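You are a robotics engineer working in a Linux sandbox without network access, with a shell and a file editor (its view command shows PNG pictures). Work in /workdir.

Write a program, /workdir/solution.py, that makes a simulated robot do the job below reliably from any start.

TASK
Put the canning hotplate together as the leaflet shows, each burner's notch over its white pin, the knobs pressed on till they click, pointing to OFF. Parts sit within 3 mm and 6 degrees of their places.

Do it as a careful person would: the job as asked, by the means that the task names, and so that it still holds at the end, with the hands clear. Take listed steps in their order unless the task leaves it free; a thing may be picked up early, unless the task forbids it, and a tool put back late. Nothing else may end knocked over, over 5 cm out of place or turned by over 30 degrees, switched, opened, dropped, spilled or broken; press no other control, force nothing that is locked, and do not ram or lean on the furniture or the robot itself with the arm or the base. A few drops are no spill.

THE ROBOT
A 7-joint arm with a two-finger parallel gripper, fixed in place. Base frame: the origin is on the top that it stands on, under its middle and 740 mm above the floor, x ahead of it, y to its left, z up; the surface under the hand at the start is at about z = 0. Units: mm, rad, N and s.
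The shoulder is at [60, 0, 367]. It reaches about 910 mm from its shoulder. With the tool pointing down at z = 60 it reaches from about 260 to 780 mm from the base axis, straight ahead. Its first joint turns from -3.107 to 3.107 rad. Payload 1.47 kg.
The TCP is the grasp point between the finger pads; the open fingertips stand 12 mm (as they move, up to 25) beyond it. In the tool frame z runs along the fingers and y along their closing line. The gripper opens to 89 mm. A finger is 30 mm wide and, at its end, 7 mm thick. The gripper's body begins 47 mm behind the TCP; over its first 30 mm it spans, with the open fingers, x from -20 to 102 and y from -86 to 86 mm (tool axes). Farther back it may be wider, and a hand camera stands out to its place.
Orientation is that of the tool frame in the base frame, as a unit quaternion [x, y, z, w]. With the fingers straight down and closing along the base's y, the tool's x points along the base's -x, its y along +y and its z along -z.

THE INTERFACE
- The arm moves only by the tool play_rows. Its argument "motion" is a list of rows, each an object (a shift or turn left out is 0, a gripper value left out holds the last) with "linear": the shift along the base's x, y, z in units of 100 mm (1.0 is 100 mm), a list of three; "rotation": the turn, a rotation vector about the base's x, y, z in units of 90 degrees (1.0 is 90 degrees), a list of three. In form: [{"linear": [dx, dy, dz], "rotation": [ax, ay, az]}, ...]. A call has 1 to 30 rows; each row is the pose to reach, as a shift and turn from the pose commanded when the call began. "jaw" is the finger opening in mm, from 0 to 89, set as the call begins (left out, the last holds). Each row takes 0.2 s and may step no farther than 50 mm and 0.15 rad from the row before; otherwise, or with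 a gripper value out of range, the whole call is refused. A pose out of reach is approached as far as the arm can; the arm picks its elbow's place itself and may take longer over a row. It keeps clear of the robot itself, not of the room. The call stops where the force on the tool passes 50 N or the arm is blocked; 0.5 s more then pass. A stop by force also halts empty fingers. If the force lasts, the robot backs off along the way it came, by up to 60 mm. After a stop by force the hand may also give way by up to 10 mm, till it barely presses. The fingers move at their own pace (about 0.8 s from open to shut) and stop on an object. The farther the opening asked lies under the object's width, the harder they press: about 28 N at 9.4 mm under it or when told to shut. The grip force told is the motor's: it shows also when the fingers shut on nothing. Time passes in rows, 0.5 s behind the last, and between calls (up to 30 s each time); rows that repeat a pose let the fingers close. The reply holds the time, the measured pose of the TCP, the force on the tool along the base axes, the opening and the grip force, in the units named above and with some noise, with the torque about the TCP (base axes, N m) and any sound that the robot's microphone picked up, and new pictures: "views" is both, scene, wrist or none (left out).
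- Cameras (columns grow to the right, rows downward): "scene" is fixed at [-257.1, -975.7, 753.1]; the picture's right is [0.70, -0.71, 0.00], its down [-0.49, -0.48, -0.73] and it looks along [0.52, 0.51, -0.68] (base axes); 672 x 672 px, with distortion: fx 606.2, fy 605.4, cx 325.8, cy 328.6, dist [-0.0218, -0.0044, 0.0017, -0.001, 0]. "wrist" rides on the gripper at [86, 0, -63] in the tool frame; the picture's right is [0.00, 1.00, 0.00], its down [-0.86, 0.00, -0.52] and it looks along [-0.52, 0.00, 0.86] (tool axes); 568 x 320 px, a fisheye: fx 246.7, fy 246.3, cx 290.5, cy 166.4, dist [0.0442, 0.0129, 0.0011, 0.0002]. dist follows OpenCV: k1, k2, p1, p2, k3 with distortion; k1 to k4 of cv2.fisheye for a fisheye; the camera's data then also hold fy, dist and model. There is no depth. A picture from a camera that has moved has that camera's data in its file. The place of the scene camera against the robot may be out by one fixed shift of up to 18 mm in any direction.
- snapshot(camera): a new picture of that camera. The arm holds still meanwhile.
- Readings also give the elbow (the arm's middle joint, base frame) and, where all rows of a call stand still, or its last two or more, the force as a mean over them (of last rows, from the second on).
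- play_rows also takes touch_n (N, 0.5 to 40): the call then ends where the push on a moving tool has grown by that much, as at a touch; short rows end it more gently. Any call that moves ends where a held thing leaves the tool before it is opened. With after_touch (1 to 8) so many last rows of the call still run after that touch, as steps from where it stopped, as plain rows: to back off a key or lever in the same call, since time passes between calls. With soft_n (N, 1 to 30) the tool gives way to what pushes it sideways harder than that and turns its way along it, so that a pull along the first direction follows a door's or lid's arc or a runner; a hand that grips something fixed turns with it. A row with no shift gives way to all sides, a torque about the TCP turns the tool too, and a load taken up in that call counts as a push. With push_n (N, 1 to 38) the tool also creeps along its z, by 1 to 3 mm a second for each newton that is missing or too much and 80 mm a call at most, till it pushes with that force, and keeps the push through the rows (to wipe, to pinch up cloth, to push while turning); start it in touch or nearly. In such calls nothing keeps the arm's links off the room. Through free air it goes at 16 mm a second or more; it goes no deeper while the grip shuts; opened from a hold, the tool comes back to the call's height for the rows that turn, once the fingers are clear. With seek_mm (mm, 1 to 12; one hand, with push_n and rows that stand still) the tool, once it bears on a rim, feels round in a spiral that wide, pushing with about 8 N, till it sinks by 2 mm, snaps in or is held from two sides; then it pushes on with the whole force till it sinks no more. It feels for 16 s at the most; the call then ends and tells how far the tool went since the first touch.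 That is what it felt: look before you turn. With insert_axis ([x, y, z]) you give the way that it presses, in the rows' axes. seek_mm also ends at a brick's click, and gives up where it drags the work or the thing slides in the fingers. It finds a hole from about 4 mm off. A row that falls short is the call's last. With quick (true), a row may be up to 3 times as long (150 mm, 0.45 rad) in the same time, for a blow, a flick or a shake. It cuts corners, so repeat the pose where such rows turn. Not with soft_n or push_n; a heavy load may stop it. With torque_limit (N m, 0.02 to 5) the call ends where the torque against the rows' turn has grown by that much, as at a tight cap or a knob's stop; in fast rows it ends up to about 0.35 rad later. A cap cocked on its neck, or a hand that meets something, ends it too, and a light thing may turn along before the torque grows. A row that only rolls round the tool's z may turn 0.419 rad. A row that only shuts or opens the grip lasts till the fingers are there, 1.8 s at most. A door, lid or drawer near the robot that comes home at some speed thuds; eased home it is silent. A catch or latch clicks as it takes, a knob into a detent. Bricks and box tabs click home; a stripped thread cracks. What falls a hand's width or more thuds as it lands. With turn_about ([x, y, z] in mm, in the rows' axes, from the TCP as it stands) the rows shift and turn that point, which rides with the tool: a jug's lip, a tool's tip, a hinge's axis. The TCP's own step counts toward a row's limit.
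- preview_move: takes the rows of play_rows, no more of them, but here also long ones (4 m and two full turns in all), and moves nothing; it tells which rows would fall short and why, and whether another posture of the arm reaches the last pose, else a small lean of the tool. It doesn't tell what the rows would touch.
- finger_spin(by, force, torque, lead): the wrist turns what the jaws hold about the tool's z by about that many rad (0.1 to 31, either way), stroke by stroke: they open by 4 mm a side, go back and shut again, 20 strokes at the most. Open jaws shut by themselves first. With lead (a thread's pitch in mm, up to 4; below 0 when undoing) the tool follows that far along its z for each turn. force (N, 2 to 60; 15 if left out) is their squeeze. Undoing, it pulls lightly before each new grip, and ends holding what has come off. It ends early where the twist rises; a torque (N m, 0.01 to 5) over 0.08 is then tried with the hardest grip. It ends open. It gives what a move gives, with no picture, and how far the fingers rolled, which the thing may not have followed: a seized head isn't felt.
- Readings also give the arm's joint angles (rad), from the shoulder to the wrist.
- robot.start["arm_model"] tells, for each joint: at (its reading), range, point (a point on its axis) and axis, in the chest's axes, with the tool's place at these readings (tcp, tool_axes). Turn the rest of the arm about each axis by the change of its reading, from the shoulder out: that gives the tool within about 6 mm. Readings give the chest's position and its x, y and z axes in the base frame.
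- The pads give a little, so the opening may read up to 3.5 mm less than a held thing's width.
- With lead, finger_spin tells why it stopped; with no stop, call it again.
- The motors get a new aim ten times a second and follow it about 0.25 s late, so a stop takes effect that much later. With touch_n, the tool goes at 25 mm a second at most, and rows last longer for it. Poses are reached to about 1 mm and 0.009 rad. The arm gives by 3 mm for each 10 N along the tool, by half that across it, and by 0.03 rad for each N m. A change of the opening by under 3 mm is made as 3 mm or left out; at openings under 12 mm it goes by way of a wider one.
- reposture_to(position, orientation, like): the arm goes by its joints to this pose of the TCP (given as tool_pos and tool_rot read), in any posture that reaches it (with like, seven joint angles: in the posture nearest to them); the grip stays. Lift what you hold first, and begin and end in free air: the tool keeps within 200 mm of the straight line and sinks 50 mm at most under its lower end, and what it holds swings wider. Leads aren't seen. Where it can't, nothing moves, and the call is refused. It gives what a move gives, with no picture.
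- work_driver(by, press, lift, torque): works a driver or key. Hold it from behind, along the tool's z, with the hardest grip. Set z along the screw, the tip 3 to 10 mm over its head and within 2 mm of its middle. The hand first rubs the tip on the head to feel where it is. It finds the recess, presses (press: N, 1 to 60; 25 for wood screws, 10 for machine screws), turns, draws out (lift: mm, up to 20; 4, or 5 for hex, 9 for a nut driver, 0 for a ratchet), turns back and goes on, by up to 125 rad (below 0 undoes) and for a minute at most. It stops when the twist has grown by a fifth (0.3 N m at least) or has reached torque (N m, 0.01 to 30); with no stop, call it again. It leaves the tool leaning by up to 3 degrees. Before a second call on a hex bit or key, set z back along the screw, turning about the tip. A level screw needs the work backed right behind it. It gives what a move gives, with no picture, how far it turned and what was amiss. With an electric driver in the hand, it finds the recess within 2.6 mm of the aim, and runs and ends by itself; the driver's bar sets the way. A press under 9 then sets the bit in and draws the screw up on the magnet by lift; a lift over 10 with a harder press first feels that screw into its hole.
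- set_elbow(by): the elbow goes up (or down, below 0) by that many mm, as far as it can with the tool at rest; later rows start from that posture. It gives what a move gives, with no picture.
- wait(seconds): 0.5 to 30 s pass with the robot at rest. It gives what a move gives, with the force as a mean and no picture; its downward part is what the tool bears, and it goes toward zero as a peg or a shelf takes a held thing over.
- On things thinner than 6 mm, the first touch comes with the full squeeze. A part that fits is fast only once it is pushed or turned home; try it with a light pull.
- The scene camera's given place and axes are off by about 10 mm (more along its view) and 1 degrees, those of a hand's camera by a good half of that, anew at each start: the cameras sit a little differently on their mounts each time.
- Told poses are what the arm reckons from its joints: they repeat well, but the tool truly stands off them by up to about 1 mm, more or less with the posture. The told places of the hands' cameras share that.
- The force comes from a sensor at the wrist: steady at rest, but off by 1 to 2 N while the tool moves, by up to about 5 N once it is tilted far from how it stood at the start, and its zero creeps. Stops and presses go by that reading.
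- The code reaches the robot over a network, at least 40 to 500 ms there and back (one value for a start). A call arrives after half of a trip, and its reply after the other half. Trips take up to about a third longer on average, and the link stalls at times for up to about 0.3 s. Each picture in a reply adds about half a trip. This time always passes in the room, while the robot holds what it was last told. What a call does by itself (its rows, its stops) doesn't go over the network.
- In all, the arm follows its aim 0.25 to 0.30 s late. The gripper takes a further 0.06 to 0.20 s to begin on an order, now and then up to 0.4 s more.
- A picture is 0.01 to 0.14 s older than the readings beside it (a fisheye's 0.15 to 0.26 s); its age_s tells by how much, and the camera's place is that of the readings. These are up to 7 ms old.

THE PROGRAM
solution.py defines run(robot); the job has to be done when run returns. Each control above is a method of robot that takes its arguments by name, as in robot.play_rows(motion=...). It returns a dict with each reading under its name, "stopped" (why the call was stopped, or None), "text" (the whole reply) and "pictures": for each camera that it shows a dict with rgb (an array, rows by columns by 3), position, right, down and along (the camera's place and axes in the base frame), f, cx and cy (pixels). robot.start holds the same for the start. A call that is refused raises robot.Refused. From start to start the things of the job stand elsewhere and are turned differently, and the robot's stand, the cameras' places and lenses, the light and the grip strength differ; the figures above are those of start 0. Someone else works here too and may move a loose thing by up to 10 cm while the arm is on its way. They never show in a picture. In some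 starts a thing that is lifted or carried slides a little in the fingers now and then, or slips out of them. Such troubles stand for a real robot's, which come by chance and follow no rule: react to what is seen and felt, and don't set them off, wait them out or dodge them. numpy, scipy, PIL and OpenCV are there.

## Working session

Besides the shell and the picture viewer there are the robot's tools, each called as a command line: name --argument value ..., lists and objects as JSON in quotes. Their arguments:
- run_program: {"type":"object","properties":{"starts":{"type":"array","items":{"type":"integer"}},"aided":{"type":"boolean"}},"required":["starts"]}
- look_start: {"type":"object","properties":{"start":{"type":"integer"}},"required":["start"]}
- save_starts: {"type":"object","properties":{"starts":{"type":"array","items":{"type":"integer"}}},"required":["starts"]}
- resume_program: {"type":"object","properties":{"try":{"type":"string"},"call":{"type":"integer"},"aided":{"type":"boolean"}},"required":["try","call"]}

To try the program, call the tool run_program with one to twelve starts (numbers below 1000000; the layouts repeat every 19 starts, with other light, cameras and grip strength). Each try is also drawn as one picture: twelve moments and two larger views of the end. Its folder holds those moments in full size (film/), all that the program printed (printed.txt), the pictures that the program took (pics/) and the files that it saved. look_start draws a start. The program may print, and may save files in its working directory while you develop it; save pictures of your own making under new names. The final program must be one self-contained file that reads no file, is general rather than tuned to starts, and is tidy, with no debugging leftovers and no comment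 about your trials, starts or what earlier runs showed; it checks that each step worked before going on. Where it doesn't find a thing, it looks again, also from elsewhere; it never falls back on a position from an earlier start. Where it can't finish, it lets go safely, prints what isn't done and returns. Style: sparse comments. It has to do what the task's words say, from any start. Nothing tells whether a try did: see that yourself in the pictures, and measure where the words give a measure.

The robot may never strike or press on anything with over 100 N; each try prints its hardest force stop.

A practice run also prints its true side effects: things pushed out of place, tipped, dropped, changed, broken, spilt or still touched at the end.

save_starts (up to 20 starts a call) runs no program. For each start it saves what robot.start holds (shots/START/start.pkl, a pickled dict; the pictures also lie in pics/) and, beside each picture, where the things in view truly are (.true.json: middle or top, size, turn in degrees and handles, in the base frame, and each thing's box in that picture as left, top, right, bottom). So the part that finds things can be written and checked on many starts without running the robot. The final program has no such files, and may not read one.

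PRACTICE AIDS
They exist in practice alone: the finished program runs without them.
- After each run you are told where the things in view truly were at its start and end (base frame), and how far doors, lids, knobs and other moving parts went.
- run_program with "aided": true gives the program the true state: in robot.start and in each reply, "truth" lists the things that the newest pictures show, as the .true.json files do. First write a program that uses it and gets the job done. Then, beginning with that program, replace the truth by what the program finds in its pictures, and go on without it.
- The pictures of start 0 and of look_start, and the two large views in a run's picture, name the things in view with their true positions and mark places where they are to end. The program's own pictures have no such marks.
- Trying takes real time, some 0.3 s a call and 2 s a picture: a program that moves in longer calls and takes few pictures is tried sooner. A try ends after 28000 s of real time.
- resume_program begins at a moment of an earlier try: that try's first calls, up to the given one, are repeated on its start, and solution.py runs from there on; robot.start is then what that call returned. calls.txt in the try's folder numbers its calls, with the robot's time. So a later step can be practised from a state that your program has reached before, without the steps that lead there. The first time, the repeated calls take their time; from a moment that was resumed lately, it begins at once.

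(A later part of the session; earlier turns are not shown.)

```bash
cd /workdir; ls; ls src dev runs; wc -l src/*; cat src/00_head.py src/10_geom.py src/20_view.py
```

```text
__pycache__
dev
pics
runs
shots
solution.py
src
start0
dev:
a.png
b.png
ba1.py
base.py
base2.py
base3.py
base4.py
build.sh
c.png
cal17.pkl
cam.py
crop.py
e1.py
e2.py
e3.py
e4.py
e5.py
e6.py
e7.py
fing.py
kin.py
lib.py
log.py
m0.png
m12.png
m18.png
m6.png
mm.py
mont.py
prof.py
t1.py
t10.py
t2.py
t3.py
t4.py
t5.py
t6.py
t7.py
t8.py
t9.py
w0.png
w1.png
x1.py
z.png
z2.png

runs:
002_start0
003_start17
004_start17
005_start17
006_start17
007_start17
008_start17
009_start0
009_start13
009_start4
010_start1
010_start12
010_start14
010_start15
010_start18
010_start22
010_start29
010_start8

src:
00_head.py
10_geom.py
20_view.py
25_room.py
30_parts.py
40_arm.py
50_find.py
60_job.py
   13 src/00_head.py
   90 src/10_geom.py
  206 src/20_view.py
   61 src/25_room.py
  261 src/30_parts.py
  170 src/40_arm.py
   56 src/50_find.py
  298 src/60_job.py
 1155 total
"""Assembles the canning hotplate: drip rings, burner heads, caps, pan supports, knobs."""
from collections import namedtuple
from functools import cache, cached_property
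from itertools import pairwise, product

import cv2
import numpy as np
from scipy.ndimage import median_filter, uniform_filter1d
from scipy.spatial import ConvexHull
from scipy.spatial.transform import Rotation

UP = np.array([0., 0., 1.])
DEG = np.pi / 180


# ---------------------------------------------------------------- poses

def rot(vector):
    return Rotation.from_rotvec(vector).as_matrix()


def rotvec(T):
    return Rotation.from_matrix(T[..., :3, :3]).as_rotvec()


def pose(position=(0, 0, 0), turn=(0, 0, 0)):
    T = np.eye(4)
    T[:3, :3], T[:3, 3] = rot(turn), position
    return T


def upright(x, y, z, yaw=0.):
    return pose((x, y, z), (0, 0, yaw))


def spun(yaw):
    return upright(0, 0, 0, yaw)


def inv(T):
    return np.linalg.inv(T)


def apply(T, points):
    return np.asarray(points, float) @ T[:3, :3].T + T[:3, 3]


def raised(T, height):
    return pose(UP * height) @ T


def nudged(T, step):
    return T @ pose(step[:3], step[3:6])


def offset(T, other):
    D = inv(T) @ other
    return np.r_[D[:3, 3], rotvec(D)]


def norm(v):
    return np.linalg.norm(v, axis=-1)


def unit(v):
    return v / (norm(v)[..., None] + 1e-12)


def distance(A, B):
    return norm(A[:3, 3] - B[:3, 3])


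def angle(A, B):
    return norm(offset(A, B)[3:])


def wrap(a, period=2 * np.pi):
    return (a + period / 2) % period - period / 2


def heading(T):
    return np.arctan2(T[1, 0] - T[0, 1], T[0, 0] + T[1, 1])


def tilt(T):
    return np.arccos(np.clip(T[2, 2], -1, 1))


def around(angles, radius=1., z=0.):
    return np.stack(np.broadcast_arrays(radius * np.cos(angles), radius * np.sin(angles), z), -1)


def circle(radius, z, count):
    return around(np.arange(count) * 2 * np.pi / count, radius, z)


def fingertip(width):
    """How far the fingertips stand beyond the TCP: the fingers swing on an arc."""
    return np.sqrt(55 ** 2 - ((width - 18) / 2) ** 2) - 30


def tool_pose(reply):
    return pose(reply["tool_pos"], Rotation.from_quat(reply["tool_rot"]).as_rotvec())


# ---------------------------------------------------------------- pictures

class Solid:
    """A convex body: its faces, and points along its edges with the two faces that meet there."""

    def __init__(self, corners, spacing=3.):
        self.corners = corners = np.asarray(corners, float)
        hull = ConvexHull(corners)
        self.planes = np.unique(hull.equations.round(4), axis=0)
        normals, samples = hull.equations[:, :3], []
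        for i, k in product(range(len(normals)), range(3)):
            j = hull.neighbors[i, k]
            if j > i and normals[i] @ normals[j] < 0.9999:
                a, b = corners[np.delete(hull.simplices[i], k)]
                count = max(1, round(norm(b - a) / spacing))
                samples += [(a + (b - a) * (n + .5) / count, b - a, normals[i], normals[j]) for n in range(count)]
        self.points, self.tangents, self.left, self.right = np.array(samples).transpose(1, 0, 2)

    def outline(self, eye):
        sight = eye - self.points
        keep = ((self.left * sight).sum(1) > 0) != ((self.right * sight).sum(1) > 0)
        outward = unit(np.cross(self.tangents[keep], sight[keep]))
        sign = np.sign((outward * (self.left + self.right)[keep]).sum(1))
        return self.points[keep], outward * sign[:, None]

    def entry(self, eye, points, margin=0.):
        """Where the sight lines enter the body: 1 is at the point, infinity is never."""
        rate = (points - eye) @ self.planes[:, :3].T
        t = (margin - self.planes[:, :3] @ eye - self.planes[:, 3]) / np.where(rate == 0, 1e-9, rate)
        enter, leave = np.where(rate < 0, t, 0).max(1), np.where(rate >= 0, t, np.inf).min(1)
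        return np.where(enter < leave, enter, np.inf)


def block(xs, ys, zs, spacing=3.):
    return Solid(list(product(xs, ys, zs)), spacing)


def lathe(profile, at=(0, 0, 0), sides=48):
    return Solid(np.vstack([circle(r / np.cos(np.pi / sides), z, sides) for r, z in profile]) + at)


def finger_boxes(width):
    """Extents along x, y and z, in the tool frame, of the parts of both fingers."""
    tip = fingertip(width)
    parts = ((15, 0, 7, -18, 0), (15, 0, 12, -42, -18), (17, 4, 26, -62, -38), (17, 4, 40, -75, -55))
    return [((-x, x), (side * (width / 2 + inner), side * (width / 2 + outer)), (tip + back, tip + front))
            for x, inner, outer, back, front in parts for side in (-1, 1)]


class View:
    """A wrist picture, with the camera's told place corrected by the error of its mount."""

    def __init__(self, reply, mount):
        picture = reply["pictures"]["wrist"]
        self.image = picture["rgb"].astype(np.float32)
        axes = np.array([picture["right"], picture["down"], picture["along"]]).T
        self.told = pose(picture["position"], rotvec(axes))
        self.camera = self.told @ mount
        self.focal = np.array([picture["f"], picture["fy"]])
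        self.centre = np.array([picture["cx"], picture["cy"]])
        self.bend = np.r_[1, picture["dist"]][::-1]
        self.tool = tool_pose(reply)
        self.fingers = [block(*box, spacing=99) for box in finger_boxes(reply["width"])]

    @property
    def eye(self):
        return self.camera[:3, 3]

    def project(self, points, camera=None):
        q = apply(inv(self.camera if camera is None else camera), points)
        theta = np.arctan2(norm(q[..., :2]), q[..., 2])
        return unit(q[..., :2]) * (theta * np.polyval(self.bend, theta ** 2))[..., None] * self.focal + self.centre

    def colours(self, pixels):
        grid = pixels.astype(np.float32)
        return np.maximum(cv2.remap(self.image, grid, None, cv2.INTER_CUBIC, borderMode=cv2.BORDER_REPLICATE), 0)

    def framed(self, pixels, border=4):
        size = np.array(self.image.shape[1::-1])
        inside = ((pixels > border) & (pixels < size - 1 - border)).all(-1)
        return inside & (norm((pixels - self.centre) / self.focal) < 1.08)

    def shows(self, points, others=()):
        """Which points lie in the picture, clear of the fingers and not behind the other things."""
        seen = self.framed(self.project(points))
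        for solids, T, depth in [(self.fingers, self.tool, 9.)] + list(others):
            eye, local = apply(inv(T), self.eye), apply(inv(T), points)
            for solid in solids:
                seen &= solid.entry(eye, local, 1.) > depth
        return seen

    def flat(self, height, middle, half, step):
        """The picture laid out on a level plane: the points, their colours and which of them are seen."""
        grid = np.arange(-half, half + step / 2, step)
        points = np.stack(np.meshgrid(middle[0] + grid, middle[1] + grid, [height], indexing="ij"), -1)[:, :, 0]
        pixels = self.project(points)
        free = np.ones(self.image.shape[:2], np.float32)
        for solid in self.fingers:
            corners = self.project(apply(self.tool, np.vstack([solid.corners, solid.points])))
            cv2.fillConvexPoly(free, cv2.convexHull(corners.astype(np.int32)), 0)
        free = cv2.remap(cv2.erode(free, np.ones((5, 5))), pixels.astype(np.float32), None, cv2.INTER_NEAREST)
        return points, self.colours(pixels), self.framed(pixels, 2) & (free > 0)


def darkness(rgb):
    return -np.log(rgb.mean(-1) + 25)


def redness(rgb):
    return np.log((rgb[..., 0] + 15) / (rgb[..., 1] + 15))


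def yellowness(rgb):
    return 2 * (rgb[..., 1] - rgb[..., 2]) / (rgb[..., 1] + rgb[..., 2] + 30)


def find_edges(view, shape, T, reach, others=()):
    """For the shape's edge points in sight: the nearest fitting edge in the picture, across each."""
    points, outward, toned = shape.edges(apply(inv(T), view.eye))
    seen = view.shows(apply(T, points), others)
    points, outward, toned = points[seen], outward[seen], toned[seen]
    if not len(points):
        return points, np.zeros((0, 2)), np.zeros(0), np.zeros(0)
    pixels = view.project(apply(T, points))
    normals = unit(view.project(apply(T, points + outward)) - pixels)
    steps = np.arange(-reach - 2, reach + 2.1, .5)
    colours = view.colours(pixels[:, None] + normals[:, None] * steps[:, None])
    light = colours ** 2.2  # the lens blurs in linear light
    slope = norm(light[:, 4:] - light[:, :-4])
    before, middle, after = slope[:, 1:-3], slope[:, 2:-2], slope[:, 3:-1]
    contrast = norm(colours[:, 7:-1] - colours[:, 1:-7])
    strength = contrast / (contrast + 50) * ((middle >= before) & (middle > after) & (contrast > 15))
    if shape.tone:
        tone = shape.tone(colours)
        strength *= np.where(toned[:, None], np.clip((tone[:, :-8] - tone[:, 8:]) / .5, 0, 1), 1)
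    best = np.arange(len(points)), np.argmax(strength * np.exp(-.5 * (steps[4:-4] / reach) ** 2), 1)
    fine = (before - after)[best] / np.minimum((before - 2 * middle + after)[best], -1e-6) / 4
    gap = steps[4:-4][best[1]] + np.clip(fine, -.5, .5)
    return points, normals, (pixels * normals).sum(1) + gap, np.minimum(strength[best] / .5, 1)


def misfit(view, T, found, camera=None):
    points, normals, levels, _ = found
    return (view.project(apply(T, points), camera) * normals).sum(1) - levels


def descend(residuals, weights, sigma, x, scale):
    """Reweighted Gauss-Newton steps on edge residuals (px), with a prior of sigma round x = 0."""
    for _ in range(3):
        r = residuals(x)
        J = np.array([residuals(x + h) - r for h in np.eye(len(x)) * 1e-4]).T / 1e-4
        w = weights / (1 + (r / scale) ** 2) ** 2
        x = x - np.linalg.solve(J.T * w @ J + np.diag(sigma ** -2), J.T @ (w * r) + x / sigma ** 2)
    return x


def fit(shape, T, views, slack, reaches=(8, 5, 3, 2, 2), others=(), anchor=None):
    """Moves the shape onto its edges in the views. Returns its pose and the share of its edges that match.

    slack tells by how much (mm and degrees) it may be off from T, along and about the anchor's axes."""
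    anchor = T if anchor is None else anchor
    rest, sigma = inv(anchor) @ T, np.r_[slack[:3], np.multiply(slack[3:], DEG), .3]
    x, match = np.zeros(7), 0.
    for reach in reaches:
        found = [find_edges(view, shape, T, reach, others) for view in views]
        strength = np.concatenate([f[3] for f in found])
        if len(strength) < 6:
            return anchor @ rest, 0.

        def residuals(x):  # x[6] is the blur that makes a thing look larger or smaller
            return np.concatenate([misfit(view, nudged(anchor, x) @ rest, f) for view, f in zip(views, found)]) + x[6]

        weights = np.concatenate([f[3] * min(3, 150 / max(len(f[3]), 1)) for f in found])
        x = descend(residuals, weights, sigma, x, .6 * reach)
        T = nudged(anchor, x) @ rest
        match = np.mean((np.abs(residuals(x)) < 1.2) & (strength > .3))
    return T, match


def polar_grid(reach, step):
    grid = np.arange(-int(reach / step), int(reach / step) + 1) * step
    return grid[:, None] + 1j * grid


def mean_over(values, inner, outer, step, harmonic=0):
    """At each point, the mean of the values over a ring round it."""
    grid = polar_grid(outer, step)
    kernel = (np.abs(grid) >= inner) & (np.abs(grid) <= outer)
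    kernel = kernel / kernel.sum() * np.exp(-1j * harmonic * np.angle(grid))
    total = cv2.filter2D(values.real.astype(np.float32), -1, kernel.real)
    return total - cv2.filter2D(values.imag.astype(np.float32), -1, kernel.imag) if harmonic else total


def roundness(colours, radius, step):
    """At each point, how well the edges round it follow a circle of that radius."""
    gradient = cv2.Sobel(colours, -1, 0, 1) + 1j * cv2.Sobel(colours, -1, 1, 0)
    squares = (gradient ** 2).sum(-1)
    return mean_over(squares / (np.abs(squares) + 50 ** 2), radius - 2, radius + 2, step, 2)


def peaks(score, threshold, apart, most):
    score = score.astype(np.float32)
    top = (score > threshold) & (score == cv2.dilate(score, np.ones((2 * apart + 1,) * 2)))
    return sorted(map(tuple, np.argwhere(top)), key=lambda at: -score[at])[:most]
```

```bash
cd /workdir; cat src/25_room.py src/30_parts.py
```

```text
# ---------------------------------------------------------------- room to move

def box(T, xs, ys, zs):
    low, high = np.sort([xs, ys, zs]).T
    return inv(T @ pose((low + high) / 2)), (high - low) / 2, None


def post(T, radius, zs, bore=None):
    bore = -radius if bore is None else bore
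    half = np.array([radius - bore, radius, zs[1] - zs[0]]) / 2
    return inv(T @ pose(UP * np.mean(zs))), half, (radius + bore) / 2


def gaps_to(obstacle, points):
    T, half, radius = obstacle
    gaps = np.abs(apply(T, points))
    if radius is not None:
        gaps[..., 0], gaps[..., 1] = np.abs(norm(gaps[..., :2]) - radius), 0
    gaps -= half
    return norm(np.maximum(gaps, 0)) + np.minimum(gaps.max(-1), 0)


def clearance(frames, points, obstacles, enough=40.):
    """For each frame, the least distance from the obstacles of the points that ride with it."""
    frames = np.asarray(frames)
    least = np.full(len(frames), enough)
    for group in (points[norm(points) < 75], points[norm(points) >= 75]):
        if len(group):
            middle = group.mean(0)
            middles, size = frames[:, :3, :3] @ middle + frames[:, :3, 3], norm(group - middle).max()
            world = group @ frames[:, :3, :3].transpose(0, 2, 1) + frames[:, None, :3, 3]
            for obstacle in obstacles:
                near = gaps_to(obstacle, middles) < size + least
                least[near] = np.minimum(least[near], gaps_to(obstacle, world[near]).min(1))
    return least


def skin(extents, spacing):
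    """Points on the faces of a box."""
    axes = [np.linspace(a, b, int(abs(b - a) / spacing) + 2) for a, b in extents]
    points = np.array(list(product(*axes)))
    return points[(np.abs(points[:, :, None] - np.array(extents)) < 1e-6).any((1, 2))]


@cache
def hand_points(*widths):
    """The fingers at these openings, and with some room to spare the camera, the gripper and the wrist."""
    body = [((20, 108), (-36, 36), (-104, -41)), ((-42, 42), (-58, 58), (-150, -66)),
            ((-52, 52), (-52, 52), (-290, -150))]
    fingers = [skin(extents, 6 if i < 4 else 12) for width in widths for i, extents in enumerate(finger_boxes(width))]
    return np.vstack(fingers + [skin(extents, 26) for extents in body])


def hand(yaw, lean=0.):
    """Fingers down and the camera on the side of yaw, leaning so that the fingers point to that side."""
    return spun(yaw) @ pose(turn=(0, -lean, 0)) @ pose(turn=(np.pi, 0, 0))


STAND = [box(np.eye(4), (-150, 136), (-130, 200), (55, 100)), post(upright(60, 0, 0), 70, (100, 450))]


# ---------------------------------------------------------------- the things

STEP = 1.5  # mm to a cell of a picture laid out flat
Grip = namedtuple("Grip", "entry held cost")  # the tool in the part's frame, before and after the fingers shut


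class Shape:
    """A thing with its origin under its middle: convex solids, a tone that sets it off, and marks on it."""
    tone, solids = None, ()

    def marks(self, eye):
        return []

    def edges(self, eye):
        groups = []
        for solid in self.solids if self.tone else ():
            points, outward = solid.outline(eye)
            free = np.ones(len(points), bool)
            for other, step in product(self.solids, (.2, 1.5)):
                if other is not solid:
                    free &= np.isinf(other.entry(eye, points + outward * step))
            groups.append((points[free], outward[free], np.ones(free.sum(), bool)))
        for points, tangents in self.marks(eye):
            groups.append((points, unit(np.cross(tangents, eye - points)), np.zeros(len(points), bool)))
        return [np.concatenate(column) for column in zip(*groups)]


class Hotplate(Shape):
    """Origin on its top, midway between the burners; x points to its back. It is known by its grommets."""
    tone = staticmethod(darkness)
    HEIGHT, PITCH = 58, 64.5
    seats = np.array([[0, 86., 0], [0, -86., 0]])
    stems = seats + (-111, 0, 0)

    def __init__(self):
        corners = [(x, y, 0) for x, y in product((-self.PITCH, self.PITCH), repeat=2)]
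        self.grommets = np.vstack([seat + corners for seat in self.seats])
        self.solids = [lathe([(9.4, 0), (8.4, 5)], at, 24) for at in self.grommets]

    def bulk(self, T):
        """Its body and what stands on it, the table under it and the leaflet behind it."""
        things = [box(T, (-145, 85), (-180, 180), (-self.HEIGHT, 0)),
                  box(T, (-2000, 2000), (-2000, 2000), (-400, -self.HEIGHT)),
                  box(T @ pose((122, 0, -self.HEIGHT), (0, 20 * DEG, 0)), (0, 60), (-242, 242), (0, 285))]
        for places, radius, height in ((self.seats, 28.5, 12), (self.stems, 3, 14), (self.grommets, 9, 5)):
            things += [post(T @ pose(at), radius, (0, height)) for at in places]
        return things


class Part(Shape):
    """width: between the pads. drop: how far over its place it is clear of it. symmetry: equal ways round."""
    name, radius, height, width, drop, symmetry = "", 0, 0, 0, 0, 1
    tilt_slack, yaw_slack, least_score = 3, .01, .6

    def bulk(self, T):
        return [post(T, self.radius, (0, self.height))]

    def in_the_way(self):
        """What of it the fingers must not touch."""
        return []

    def grip(self, at, yaw, lean, depth, cost=0., slant=0.):
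        """The pads shut on the point, with their tips that far beyond it."""
        held = hand(yaw, lean * DEG) @ pose(UP * (depth - fingertip(self.width)))
        return Grip(pose(at, (0, slant * DEG, 0)) @ held, pose(at) @ held, cost + (lean / 25) ** 2)

    @cached_property
    def grips(self):
        grips = self.possible_grips()
        floor = box(np.eye(4), (-200, 200), (-200, 200), (-20, 0))
        room = clearance([g.held for g in grips], hand_points(self.width), self.in_the_way() + [floor])
        return [g for g, spare in zip(grips, room) if spare > 1.4]

    @cached_property
    def points(self):
        return np.vstack([solid.points[::3] for solid in self.solids])

    def guesses(self, view, level, middle, half):
        """Poses at which it may stand on that level, the likeliest first."""
        points, colours, seen = view.flat(level + self.sighted_at, middle, half + 1.5 * self.radius, STEP)
        score, yaw = self.likeness(colours, seen)
        yaw = np.broadcast_to(yaw, seen.shape)
        return [upright(*points[at][:2], level, yaw[at]) for at in peaks(score * seen, self.least_score, 12, 3)]

    def likeness(self, colours, seen):
        tone, r = self.tone(colours), self.radius
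        contrast = mean_over(tone, 0, r - 2, STEP) - mean_over(tone, r + 4, r + 10, STEP)
        hue = mean_over(self.coloured(colours), .5 * r, r - 2, STEP)
        return np.clip(contrast / .4, 0, 1) * hue * (.3 + roundness(colours, r, STEP)), 0.

    def colour_share(self, T, view):
        points = apply(T, self.face)
        points = points[view.shows(points)]
        return self.coloured(view.colours(view.project(points[None]))).mean() if len(points) else 0.

    def settle(self, T, views, slack=None, **options):
        """Its pose near T, and how well the views bear it out."""
        slack = (8, 8, 4, self.tilt_slack, self.tilt_slack, 8) if slack is None else slack
        return fit(self, T, views, (*slack[:5], min(slack[5], self.yaw_slack)), **options)

    def first_fit(self, guess, views):
        return self.settle(guess, views)


class Ring(Part):
    name, radius, height, width, drop, symmetry = "drip ring", 58, 16, 5, 21, 24
    tilt_slack, least_score = 5, .52

    def __init__(self):
        self.solids = [lathe([(31, 0), (58, 5.5), (58, 16)])]
        self.sighted_at, self.face = 16, circle(44, 4, 24)

    def marks(self, eye):
        rim, hole = circle(56.8, 16, 84), circle(30.5, 1, 48)
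        hole = hole[norm((hole + (eye - hole) * 15 / (eye[2] - 1))[:, :2]) < 54]
        return [(points, np.cross(UP, points)) for points in (rim, hole)]

    def coloured(self, rgb):
        return np.abs(redness(rgb)) < .33

    def likeness(self, colours, seen):
        return roundness(colours, 56.5, STEP), 0.

    def bulk(self, T):
        return [post(T, 58, (0, 5)), post(T, 58, (0, 16), 55)]

    def possible_grips(self):
        return [self.grip((56, 0, 12), side * 90 * DEG, lean, 4 - abs(lean) / 4, abs(lean) / 10 + slant / 8, slant)
                for side, lean, slant in product((-1, 1), (-8, 0, 8), (0, 6, 13, 20))]


class Head(Part):
    """Its notch lies along x, and it has a flame slot every 15 degrees."""
    tone = staticmethod(yellowness)
    height, drop = 22, 10

    def __init__(self, size, radius):
        self.name, self.radius, self.width = size + " burner head", radius, 2 * radius
        self.solids = [lathe([(radius, 10), (radius, 22)]), lathe([(9.8, 0), (9.8, 10)], sides=24)]
        self.sighted_at, self.face = 17, circle(.75 * radius, 22, 25)

    def coloured(self, rgb):
        return (yellowness(rgb) > .3) & (redness(rgb) < .6)

    def possible_grips(self):
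        return [self.grip((0, 0, 16), yaw * DEG, lean, depth, (2.5 - depth) / 4 + .4 * abs(np.sin(yaw * DEG)))
                for yaw, lean, depth in product(range(0, 360, 15), (-24, -12, 0, 12, 24), (2.5, .5, -1.5))
                if abs(wrap(yaw, 180)) <= 60]

    def notch(self, T, views):
        """The turn from T to the notch, set right by the slots, and how clearly the notch shows."""
        angles = np.arange(360) * DEG
        band = apply(T, around(angles, self.radius - np.arange(1.3, 4, .5)[:, None], self.height))
        gaps, slots, weight = np.zeros(360), 0., np.full(360, .3)
        for view in views:
            seen = view.shows(band[2]) / (norm(view.eye - T[:3, 3]) / 150) ** 2
            tones = np.log(view.colours(view.project(band)).mean(0) + 30)
            change = tones - median_filter(tones, (45, 1), mode="wrap")
            gaps += seen * median_filter(norm(change), int(5 / self.radius / DEG), mode="wrap")
            slots += (seen * np.clip(-change[:, 0], -.3, .3)) @ np.exp(24j * angles)
            weight += seen
        gaps = uniform_filter1d(gaps / weight, int(5 / self.radius / DEG), mode="wrap")
        best = angles[np.argmax(gaps)]
        rival = gaps[np.abs(wrap(angles - best)) > 25 * DEG].max()
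        return wrap(best + wrap(np.angle(slots) / 24 - best, 15 * DEG)), gaps.max() / (rival + .02)

    def settle(self, T, views, slack=None, **options):
        T, match = super().settle(T, views, slack, **options)
        turn, clarity = self.notch(T, views)
        return T @ spun(turn if clarity > 1.5 or slack is None else wrap(turn, 15 * DEG)), match


class Cap(Part):
    tone = staticmethod(darkness)
    height, drop, symmetry = 16, 6, 24

    def __init__(self, size, radius):
        self.name, self.radius, self.width = size + " burner cap", radius, 2 * radius
        self.solids = [lathe([(radius, 5.7), (radius, 13.7), (radius * .6, 15.3), (1, 16)]),
                       lathe([(11, 0), (11, 5.7)], sides=24)]
        self.sighted_at, self.face = 10, circle(.7 * radius, 15, 24)

    def coloured(self, rgb):
        return (np.ptp(rgb, axis=-1) < 20 + .2 * rgb.mean(-1)) & (rgb.mean(-1) < 150)

    def possible_grips(self):
        return [self.grip((0, 0, 9.7), 0, lean, 3.7 - abs(lean) / 7) for lean in (-24, -12, 0, 12, 24)]


class Support(Part):
    tone = staticmethod(darkness)
    name, radius, height, width, drop, symmetry = "pan support", 96, 48, 5.5, 5, 4
    tilt_slack, yaw_slack, least_score = 5, 8, .4
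    coloured = Cap.coloured

    def __init__(self):
        p = Hotplate.PITCH
        quarter = [block((p - 3.45, p + 3.45), (-p - 3.45, p + 3.45), (31, 38.9)),
                   lathe([(2.5, 0), (4, 1.3), (4, 31)], (p, p, 0), 16), block((34.2, 68), (-2.75, 2.75), (36.8, 48))]
        self.solids = [Solid(apply(spun(k * np.pi / 2), s.corners), 4) for s in quarter for k in range(4)]
        self.sighted_at = 35
        self.face = np.array([apply(spun(k * np.pi / 2), (p, y, 35)) for k in range(4) for y in range(-60, 61, 12)])

    def likeness(self, colours, seen):
        thin = cv2.morphologyEx(darkness(colours), cv2.MORPH_TOPHAT, np.ones((13, 13)))
        thin = (np.minimum(thin, .6) / .6 * seen).astype(np.float32)
        yaws, scores = np.arange(0, 90, 2) * DEG, []
        for yaw in yaws:
            grid = polar_grid(105, STEP) * np.exp(-1j * yaw)
            beside = np.abs(np.maximum(np.abs(grid.real), np.abs(grid.imag)) - Hotplate.PITCH)
            bars, gaps = beside < 2.5, (beside > 10) & (beside < 13)
            scores.append(cv2.filter2D(thin, -1, bars / bars.sum() - gaps / gaps.sum()))
        return np.max(scores, 0), yaws[np.argmax(scores, 0)]

    def bulk(self, T):
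        return [box(T, *zip(s.corners.min(0), s.corners.max(0))) for s in self.solids]

    def in_the_way(self):
        return self.bulk(np.eye(4))[:8]

    def possible_grips(self):
        return [self.grip((r, 0, 42.5), yaw, lean, depth, (r - 44) / 10 + (7 - depth) / 6)
                for r, yaw, lean, depth in product((40, 44, 48), (0, np.pi), range(-40, 41, 10), (7, 3, 0))]


class Knob(Part):
    """Its white stripe lies along x."""
    tone = staticmethod(redness)
    name, radius, height, width, drop = "knob", 17, 26, 11.8, 12
    tilt_slack, yaw_slack, least_score = 10, 20, .4

    def __init__(self):
        fin = [(sx * x, sy * y, z) for sx, sy in product((-1, 1), repeat=2)
               for x, y, z in ((15.8, 5.7, 4), (15.8, 5.7, 24.7), (14.5, 4.4, 26.2))]
        self.solids = [lathe([(17, 0), (17, 4.5), (14, 8.2)]), Solid(fin, 2)]
        self.sighted_at, self.face = 10, circle(11, 8, 24)
        self.stripe = np.arange(4, 14.1, 1.5)[:, None] * (1, 0, 0) + UP * 26.2

    def coloured(self, rgb):
        return redness(rgb) > .55

    def marks(self, eye):
        return [(self.stripe + (0, y, 0), self.stripe * (1, 0, 0)) for y in (-1.5, 1.5)]

    def in_the_way(self):
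        return [post(np.eye(4), 17, (0, 5)), post(np.eye(4), 14.5, (0, 8.2))]

    def possible_grips(self):
        return [self.grip((0, 0, 19), yaw, lean, depth, (8.5 - depth) / 8)
                for yaw, lean, depth in product((0, np.pi), range(-40, 41, 8), (8.5, 6.5, 4.5, 2.5, .5))]

    def whiteness(self, T, views):
        ends = apply(T, [self.stripe, self.stripe * (-1, 1, 1)])
        return np.mean([np.diff(redness(view.colours(view.project(ends))).mean(1)) for view in views])

    def first_fit(self, guess, views):
        """Tries the fin all ways round; the stripe tells which end is which."""
        fits = [self.settle(guess @ spun(yaw), views, reaches=(6, 4, 2)) for yaw in np.arange(8) * np.pi / 4]
        return self.settle(max(fits, key=lambda f: f[1] + self.whiteness(f[0], views))[0], views)
```

```bash
cd /workdir; cat src/40_arm.py src/50_find.py
```

```text
# ---------------------------------------------------------------- the arm

class Trouble(Exception):
    """A step did not work."""


class Chain:
    """The arm's kinematics, for many poses at once."""

    def __init__(self, start):
        model = start["arm_model"]
        chest = pose(start["chest position"], rotvec(np.array(start["chest axes"]).T))
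        self.at, self.limits = np.array(model["at"]), np.array(model["range"])
        self.points, self.axes = apply(chest, model["point"]), unit(model["axis"] @ chest[:3, :3].T)
        self.tool = chest @ pose(model["tcp"], rotvec(np.array(model["tool_axes"]).T))
        self.base = self.points[0] * (1, 1, 0)

    def azimuth(self, points):
        return np.arctan2(points[..., 1] - self.base[1], points[..., 0] - self.base[0])

    def forward(self, joints):
        T, points, axes = np.tile(np.eye(4), (len(joints), 1, 1)), [], []
        for point, axis, change in zip(self.points, self.axes, (joints - self.at).T):
            points.append(T[:, :3, :3] @ point + T[:, :3, 3])
            axes.append(T[:, :3, :3] @ axis)
            link = np.tile(np.eye(4), (len(joints), 1, 1))
            link[:, :3, :3] = rot(change[:, None] * axis)
            link[:, :3, 3] = point - link[:, :3, :3] @ point
            T = T @ link
        return T @ self.tool, np.stack(points, 1), np.stack(axes, 1)

    def solve(self, tools):
        """Joint angles with the elbow up, and by how many mm they miss."""
        tools = np.asarray(tools)
        azimuth = self.azimuth(tools[:, :3, 3] - 247 * tools[:, :3, 2])
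        like = np.tile([0, .2, 0, 2.2, 0, .8, 0], (len(tools), 1))
        like[:, 0], like[:, 6] = azimuth, wrap(azimuth - np.arctan2(tools[:, 1, 0], tools[:, 0, 0]))
        joints = like.copy()
        for step in range(24):
            now, points, axes = self.forward(joints)
            error = np.c_[(tools - now)[:, :3, 3] / 300, rotvec(tools @ inv(now))][..., None]
            Jt = np.concatenate([np.cross(axes, now[:, None, :3, 3] - points) / 300, axes], 2)
            J = Jt.transpose(0, 2, 1)
            back = Jt @ inv(J @ Jt + 3e-4 * np.eye(6))
            pull = (like - joints)[..., None] * np.array([0, 0, .3, 0, .15, 0, 0])[:, None] * (step < 18)
            change = (back @ (error - J @ pull) + pull)[..., 0]
            change /= np.maximum(1, np.abs(change).max(1, keepdims=True) / .4)
            joints = np.clip(joints + change, *self.limits.T)
        return joints, 300 * norm(error[..., 0])

    def strain(self, tools):
        """0 for an easy pose, about 1 near the end of a joint's travel, infinite out of reach."""
        joints, miss = self.solve(tools)
        spare = np.c_[(2.92 - np.abs(joints[:, 6])) / .6, (joints[:, 3] - .6) / .5, (3.14 - joints[:, 3]) / .15,
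                      (1.3 - np.abs(joints[:, 2])) / 1., (1.9 - np.abs(joints[:, 4])) / 1.4]
        return np.where((miss < 1) & (spare.min(1) > 0), (np.maximum(1 - spare, 0) ** 2).sum(1), np.inf)

    def polar(self, T):
        """Azimuth, radius and height of the TCP, the hand's lean, and its roll from the arm's direction."""
        axis = np.cross(-UP, T[:3, 2])
        lean = unit(axis) * np.arctan2(norm(axis), -T[2, 2])
        x, azimuth = rot(-lean) @ T[:3, 0], self.azimuth(T[:3, 3])
        return np.r_[azimuth, norm((T[:3, 3] - self.base)[:2]), T[2, 3], lean, wrap(np.arctan2(x[1], x[0]) - azimuth)]

    def sweep(self, A, B, step=42., bow=0.):
        """Rows from A to B round the base, bowed outward; the hand rolls the way that its last joint allows."""
        first, last = self.polar(A), self.polar(B)
        if angle(A, B) < .3:
            last[6] = first[6] + wrap(last[6] - first[6])

        def rows(count):
            stations = np.linspace(first, last, count + 1)
            stations[:, 1] += bow * np.sin(np.linspace(0, np.pi, count + 1))
            return [pose(self.base + around(*c[:3]), c[3:6]) @ hand(c[0] + c[6]) for c in stations]

        longest = max(max(distance(*pair) / step, angle(*pair) / .135) for pair in pairwise(rows(10)))
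        return rows(int(10 * longest) + 1)[1:]


class Arm:
    def __init__(self, robot):
        self.robot, self.reply, self.chain = robot, robot.start, Chain(robot.start)

    @property
    def tool(self):
        return tool_pose(self.reply)

    @property
    def width(self):
        return self.reply["width"]

    def play(self, poses, **options):
        """Plays the poses as rows of one call. Returns why it stopped early, if it did."""
        here = self.tool
        rows = [{"linear": ((T - here)[:3, 3] / 100).tolist(),
                 "rotation": (rotvec(T @ inv(here)) / (np.pi / 2)).tolist()} for T in poses]
        self.reply = self.robot.play_rows(motion=rows, **options)
        return self.reply["stopped"]

    def follow(self, poses, **options):
        """Plays a way of any length, in stretches short enough to keep the elbow up."""
        for _ in range(20):
            swing = np.abs(self.chain.azimuth(np.array(poses)[:, :3, 3]) - self.chain.azimuth(self.tool[:3, 3]))
            count = min(22, np.argmax(np.r_[swing, 9] > 50 * DEG))
            count = len(poses) if len(poses) <= count + 2 else max(count, 1)
            stopped = self.play(poses[:count], **options)
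            missed = distance(self.tool, poses[count - 1]) > 6 or angle(self.tool, poses[count - 1]) > .06
            if stopped or missed:
                return stopped or "out of reach"
            self.raise_elbow()
            if count == len(poses):
                return None
            poses = self.chain.sweep(self.tool, poses[count], 48) + poses[count + 1:]
        return "the way is too long"

    def glide(self, goal, step=42., **options):
        return self.follow(self.chain.sweep(self.tool, goal, step) + [goal], **options)

    def hold(self, rows=1, **options):
        self.reply = self.robot.play_rows(motion=[{}] * rows, **options)

    def elbow_swing(self):
        joints, miss = self.chain.solve([self.tool])
        return np.abs(joints[0] - self.reply["joint angles"])[[0, 2, 4]].max() * (miss[0] < 1), joints[0]

    def raise_elbow(self):
        if self.elbow_swing()[0] > .45:
            try:
                self.reply = self.robot.set_elbow(by=200)
            except self.robot.Refused:
                pass

    def straighten(self):
        """In free air: brings the arm into its plain posture, whatever posture it has."""
        swing, joints = self.elbow_swing()
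        if swing > .45:
            try:
                self.reply = self.robot.reposture_to(position=list(map(float, self.reply["tool_pos"])),
                                                     orientation=list(map(float, self.reply["tool_rot"])),
                                                     like=joints.tolist())
            except self.robot.Refused:
                pass

    def route(self, goal, points, obstacles, margin=16.):
        """Rows up, across and down to the goal: the shortest way that keeps the points clear."""
        here, sweep = self.tool, self.chain.sweep
        a, b = here[:3, 3], goal[:3, 3]
        ends = clearance([here, goal], points, obstacles)
        ways = [(0, [(here, goal, 0)])]
        for rise, bow, out in product((0, 25, 50, 80, 120, 170, 230), (0, -60, 60, -130, 130), (0, 80)):
            z = max(a[2], b[2]) + rise
            first = pose(unit((a - self.chain.base) * (1, 1, 0)) * out) @ raised(here, z - a[2])
            last = raised(goal, z - b[2])
            legs = [leg for leg in ((here, first, 0), (first, last, bow), (last, goal, 0))
                    if distance(*leg[:2]) > .5 or angle(*leg[:2]) > .005]
            ways += [(1 + 2 * rise + .7 * abs(bow) + out, legs)] * bool(legs)
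        best, least = None, margin / 2
        for _, legs in sorted(ways, key=lambda way: way[0]):
            probes = np.array([T for A, B, bow in legs for T in sweep(A, B, 15, bow)])
            needed = np.minimum((ends - 2 + .15 * norm(probes[:, None, :3, 3] - [a, b])).min(1), margin)
            lack = (needed - clearance(probes, points, obstacles, margin)).max()
            if lack < least and (self.chain.solve(probes)[1] < 1.5).all():
                best, least = legs, lack
                if lack <= 0:
                    break
        if best is None:
            raise Trouble("there is no free way for the arm")
        return [T for A, B, bow in best for T in sweep(A, B, 42, bow)] + [goal]


# ---------------------------------------------------------------- finding things in pictures

def ground_ahead(view, height):
    along = view.camera[:3, 2]
    return view.eye + along * (height - view.eye[2]) / along[2]


def find_hotplate(view, shape):
    """Matches the pattern of the grommets; the front is the side where the top goes on past them."""
    step = 1.5
    points, colours, seen = view.flat(shape.HEIGHT + 2, ground_ahead(view, shape.HEIGHT), 420, step)
    dark = darkness(colours)
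    score = mean_over(dark, 5, 9, step) - np.maximum(mean_over(dark, 12, 17, step), mean_over(dark, 0, 3, step) - .3)
    spots = np.array([points[at] for at in peaks(score * seen, .35, 6, 30)]).reshape(-1, 3) @ (1, 1j, 0)
    pattern = shape.grommets @ (1, 1j, 0)
    best, least = None, 2.6 * 6
    for (a, b), (p, q) in product(product(spots, repeat=2), ((pattern[1], pattern[6]), (pattern[0], pattern[6]),
                                                             (pattern[1], pattern[7]), (pattern[0], pattern[7]))):
        turn = (b - a) / (q - p)
        if abs(abs(turn) - 1) < .06:
            origin = a - turn * p
            gaps = np.abs((origin + turn * pattern)[:, None] - spots).min(1)
            cost = np.where(gaps < 6, gaps / 4, 6).sum()
            if cost < least:
                best, least = upright(origin.real, origin.imag, shape.HEIGHT, np.angle(turn)), cost
    if best is None:
        return None
    apron = np.stack(np.meshgrid(np.arange(-138, -95, 6), np.arange(-168, 169, 12), [0]), -1)[:, :, 0]
    top = view.colours(view.project(apply(best, [[(0, 0, 0)]])))[0, 0]
    return min((best, best @ spun(np.pi)),
               key=lambda T: norm(view.colours(view.project(apply(T, apron))) - top).mean())


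def calibrate(shape, T, views):
    """The hotplate's pose and the error of the camera's mount, from views of its grommets."""
    sigma = np.array([20, 20, 5, .3 * DEG, .3 * DEG, 5 * DEG, 5, 5, 5, DEG, DEG, DEG])
    x, seen_at = np.zeros(12), []
    for view in views:
        near = find_hotplate(view, shape)
        if near is not None:
            near = min((near, near @ spun(np.pi)), key=lambda guess: angle(guess, T))
            near, match = fit(shape, near, [view], (8, 8, 8, 2, 2, 2), (4, 3, 2))
            seen_at += [(view, near)] * int(match > .6)
    if len(seen_at) < 4:
        return T, np.eye(4), 0.
    for scale in (30, 5, 1.5, 1, 1):
        found = [find_edges(view, shape, near, 2) for view, near in seen_at]

        def residuals(x):
            return np.concatenate([misfit(view, nudged(T, x), f, nudged(view.told, x[6:]))
                                   for (view, _), f in zip(seen_at, found)])

        x = descend(residuals, np.concatenate([f[3] for f in found]), sigma, x, scale)
    return nudged(T, x), pose(x[6:9], x[9:]), np.mean(np.abs(residuals(x)) < 1.2)
```

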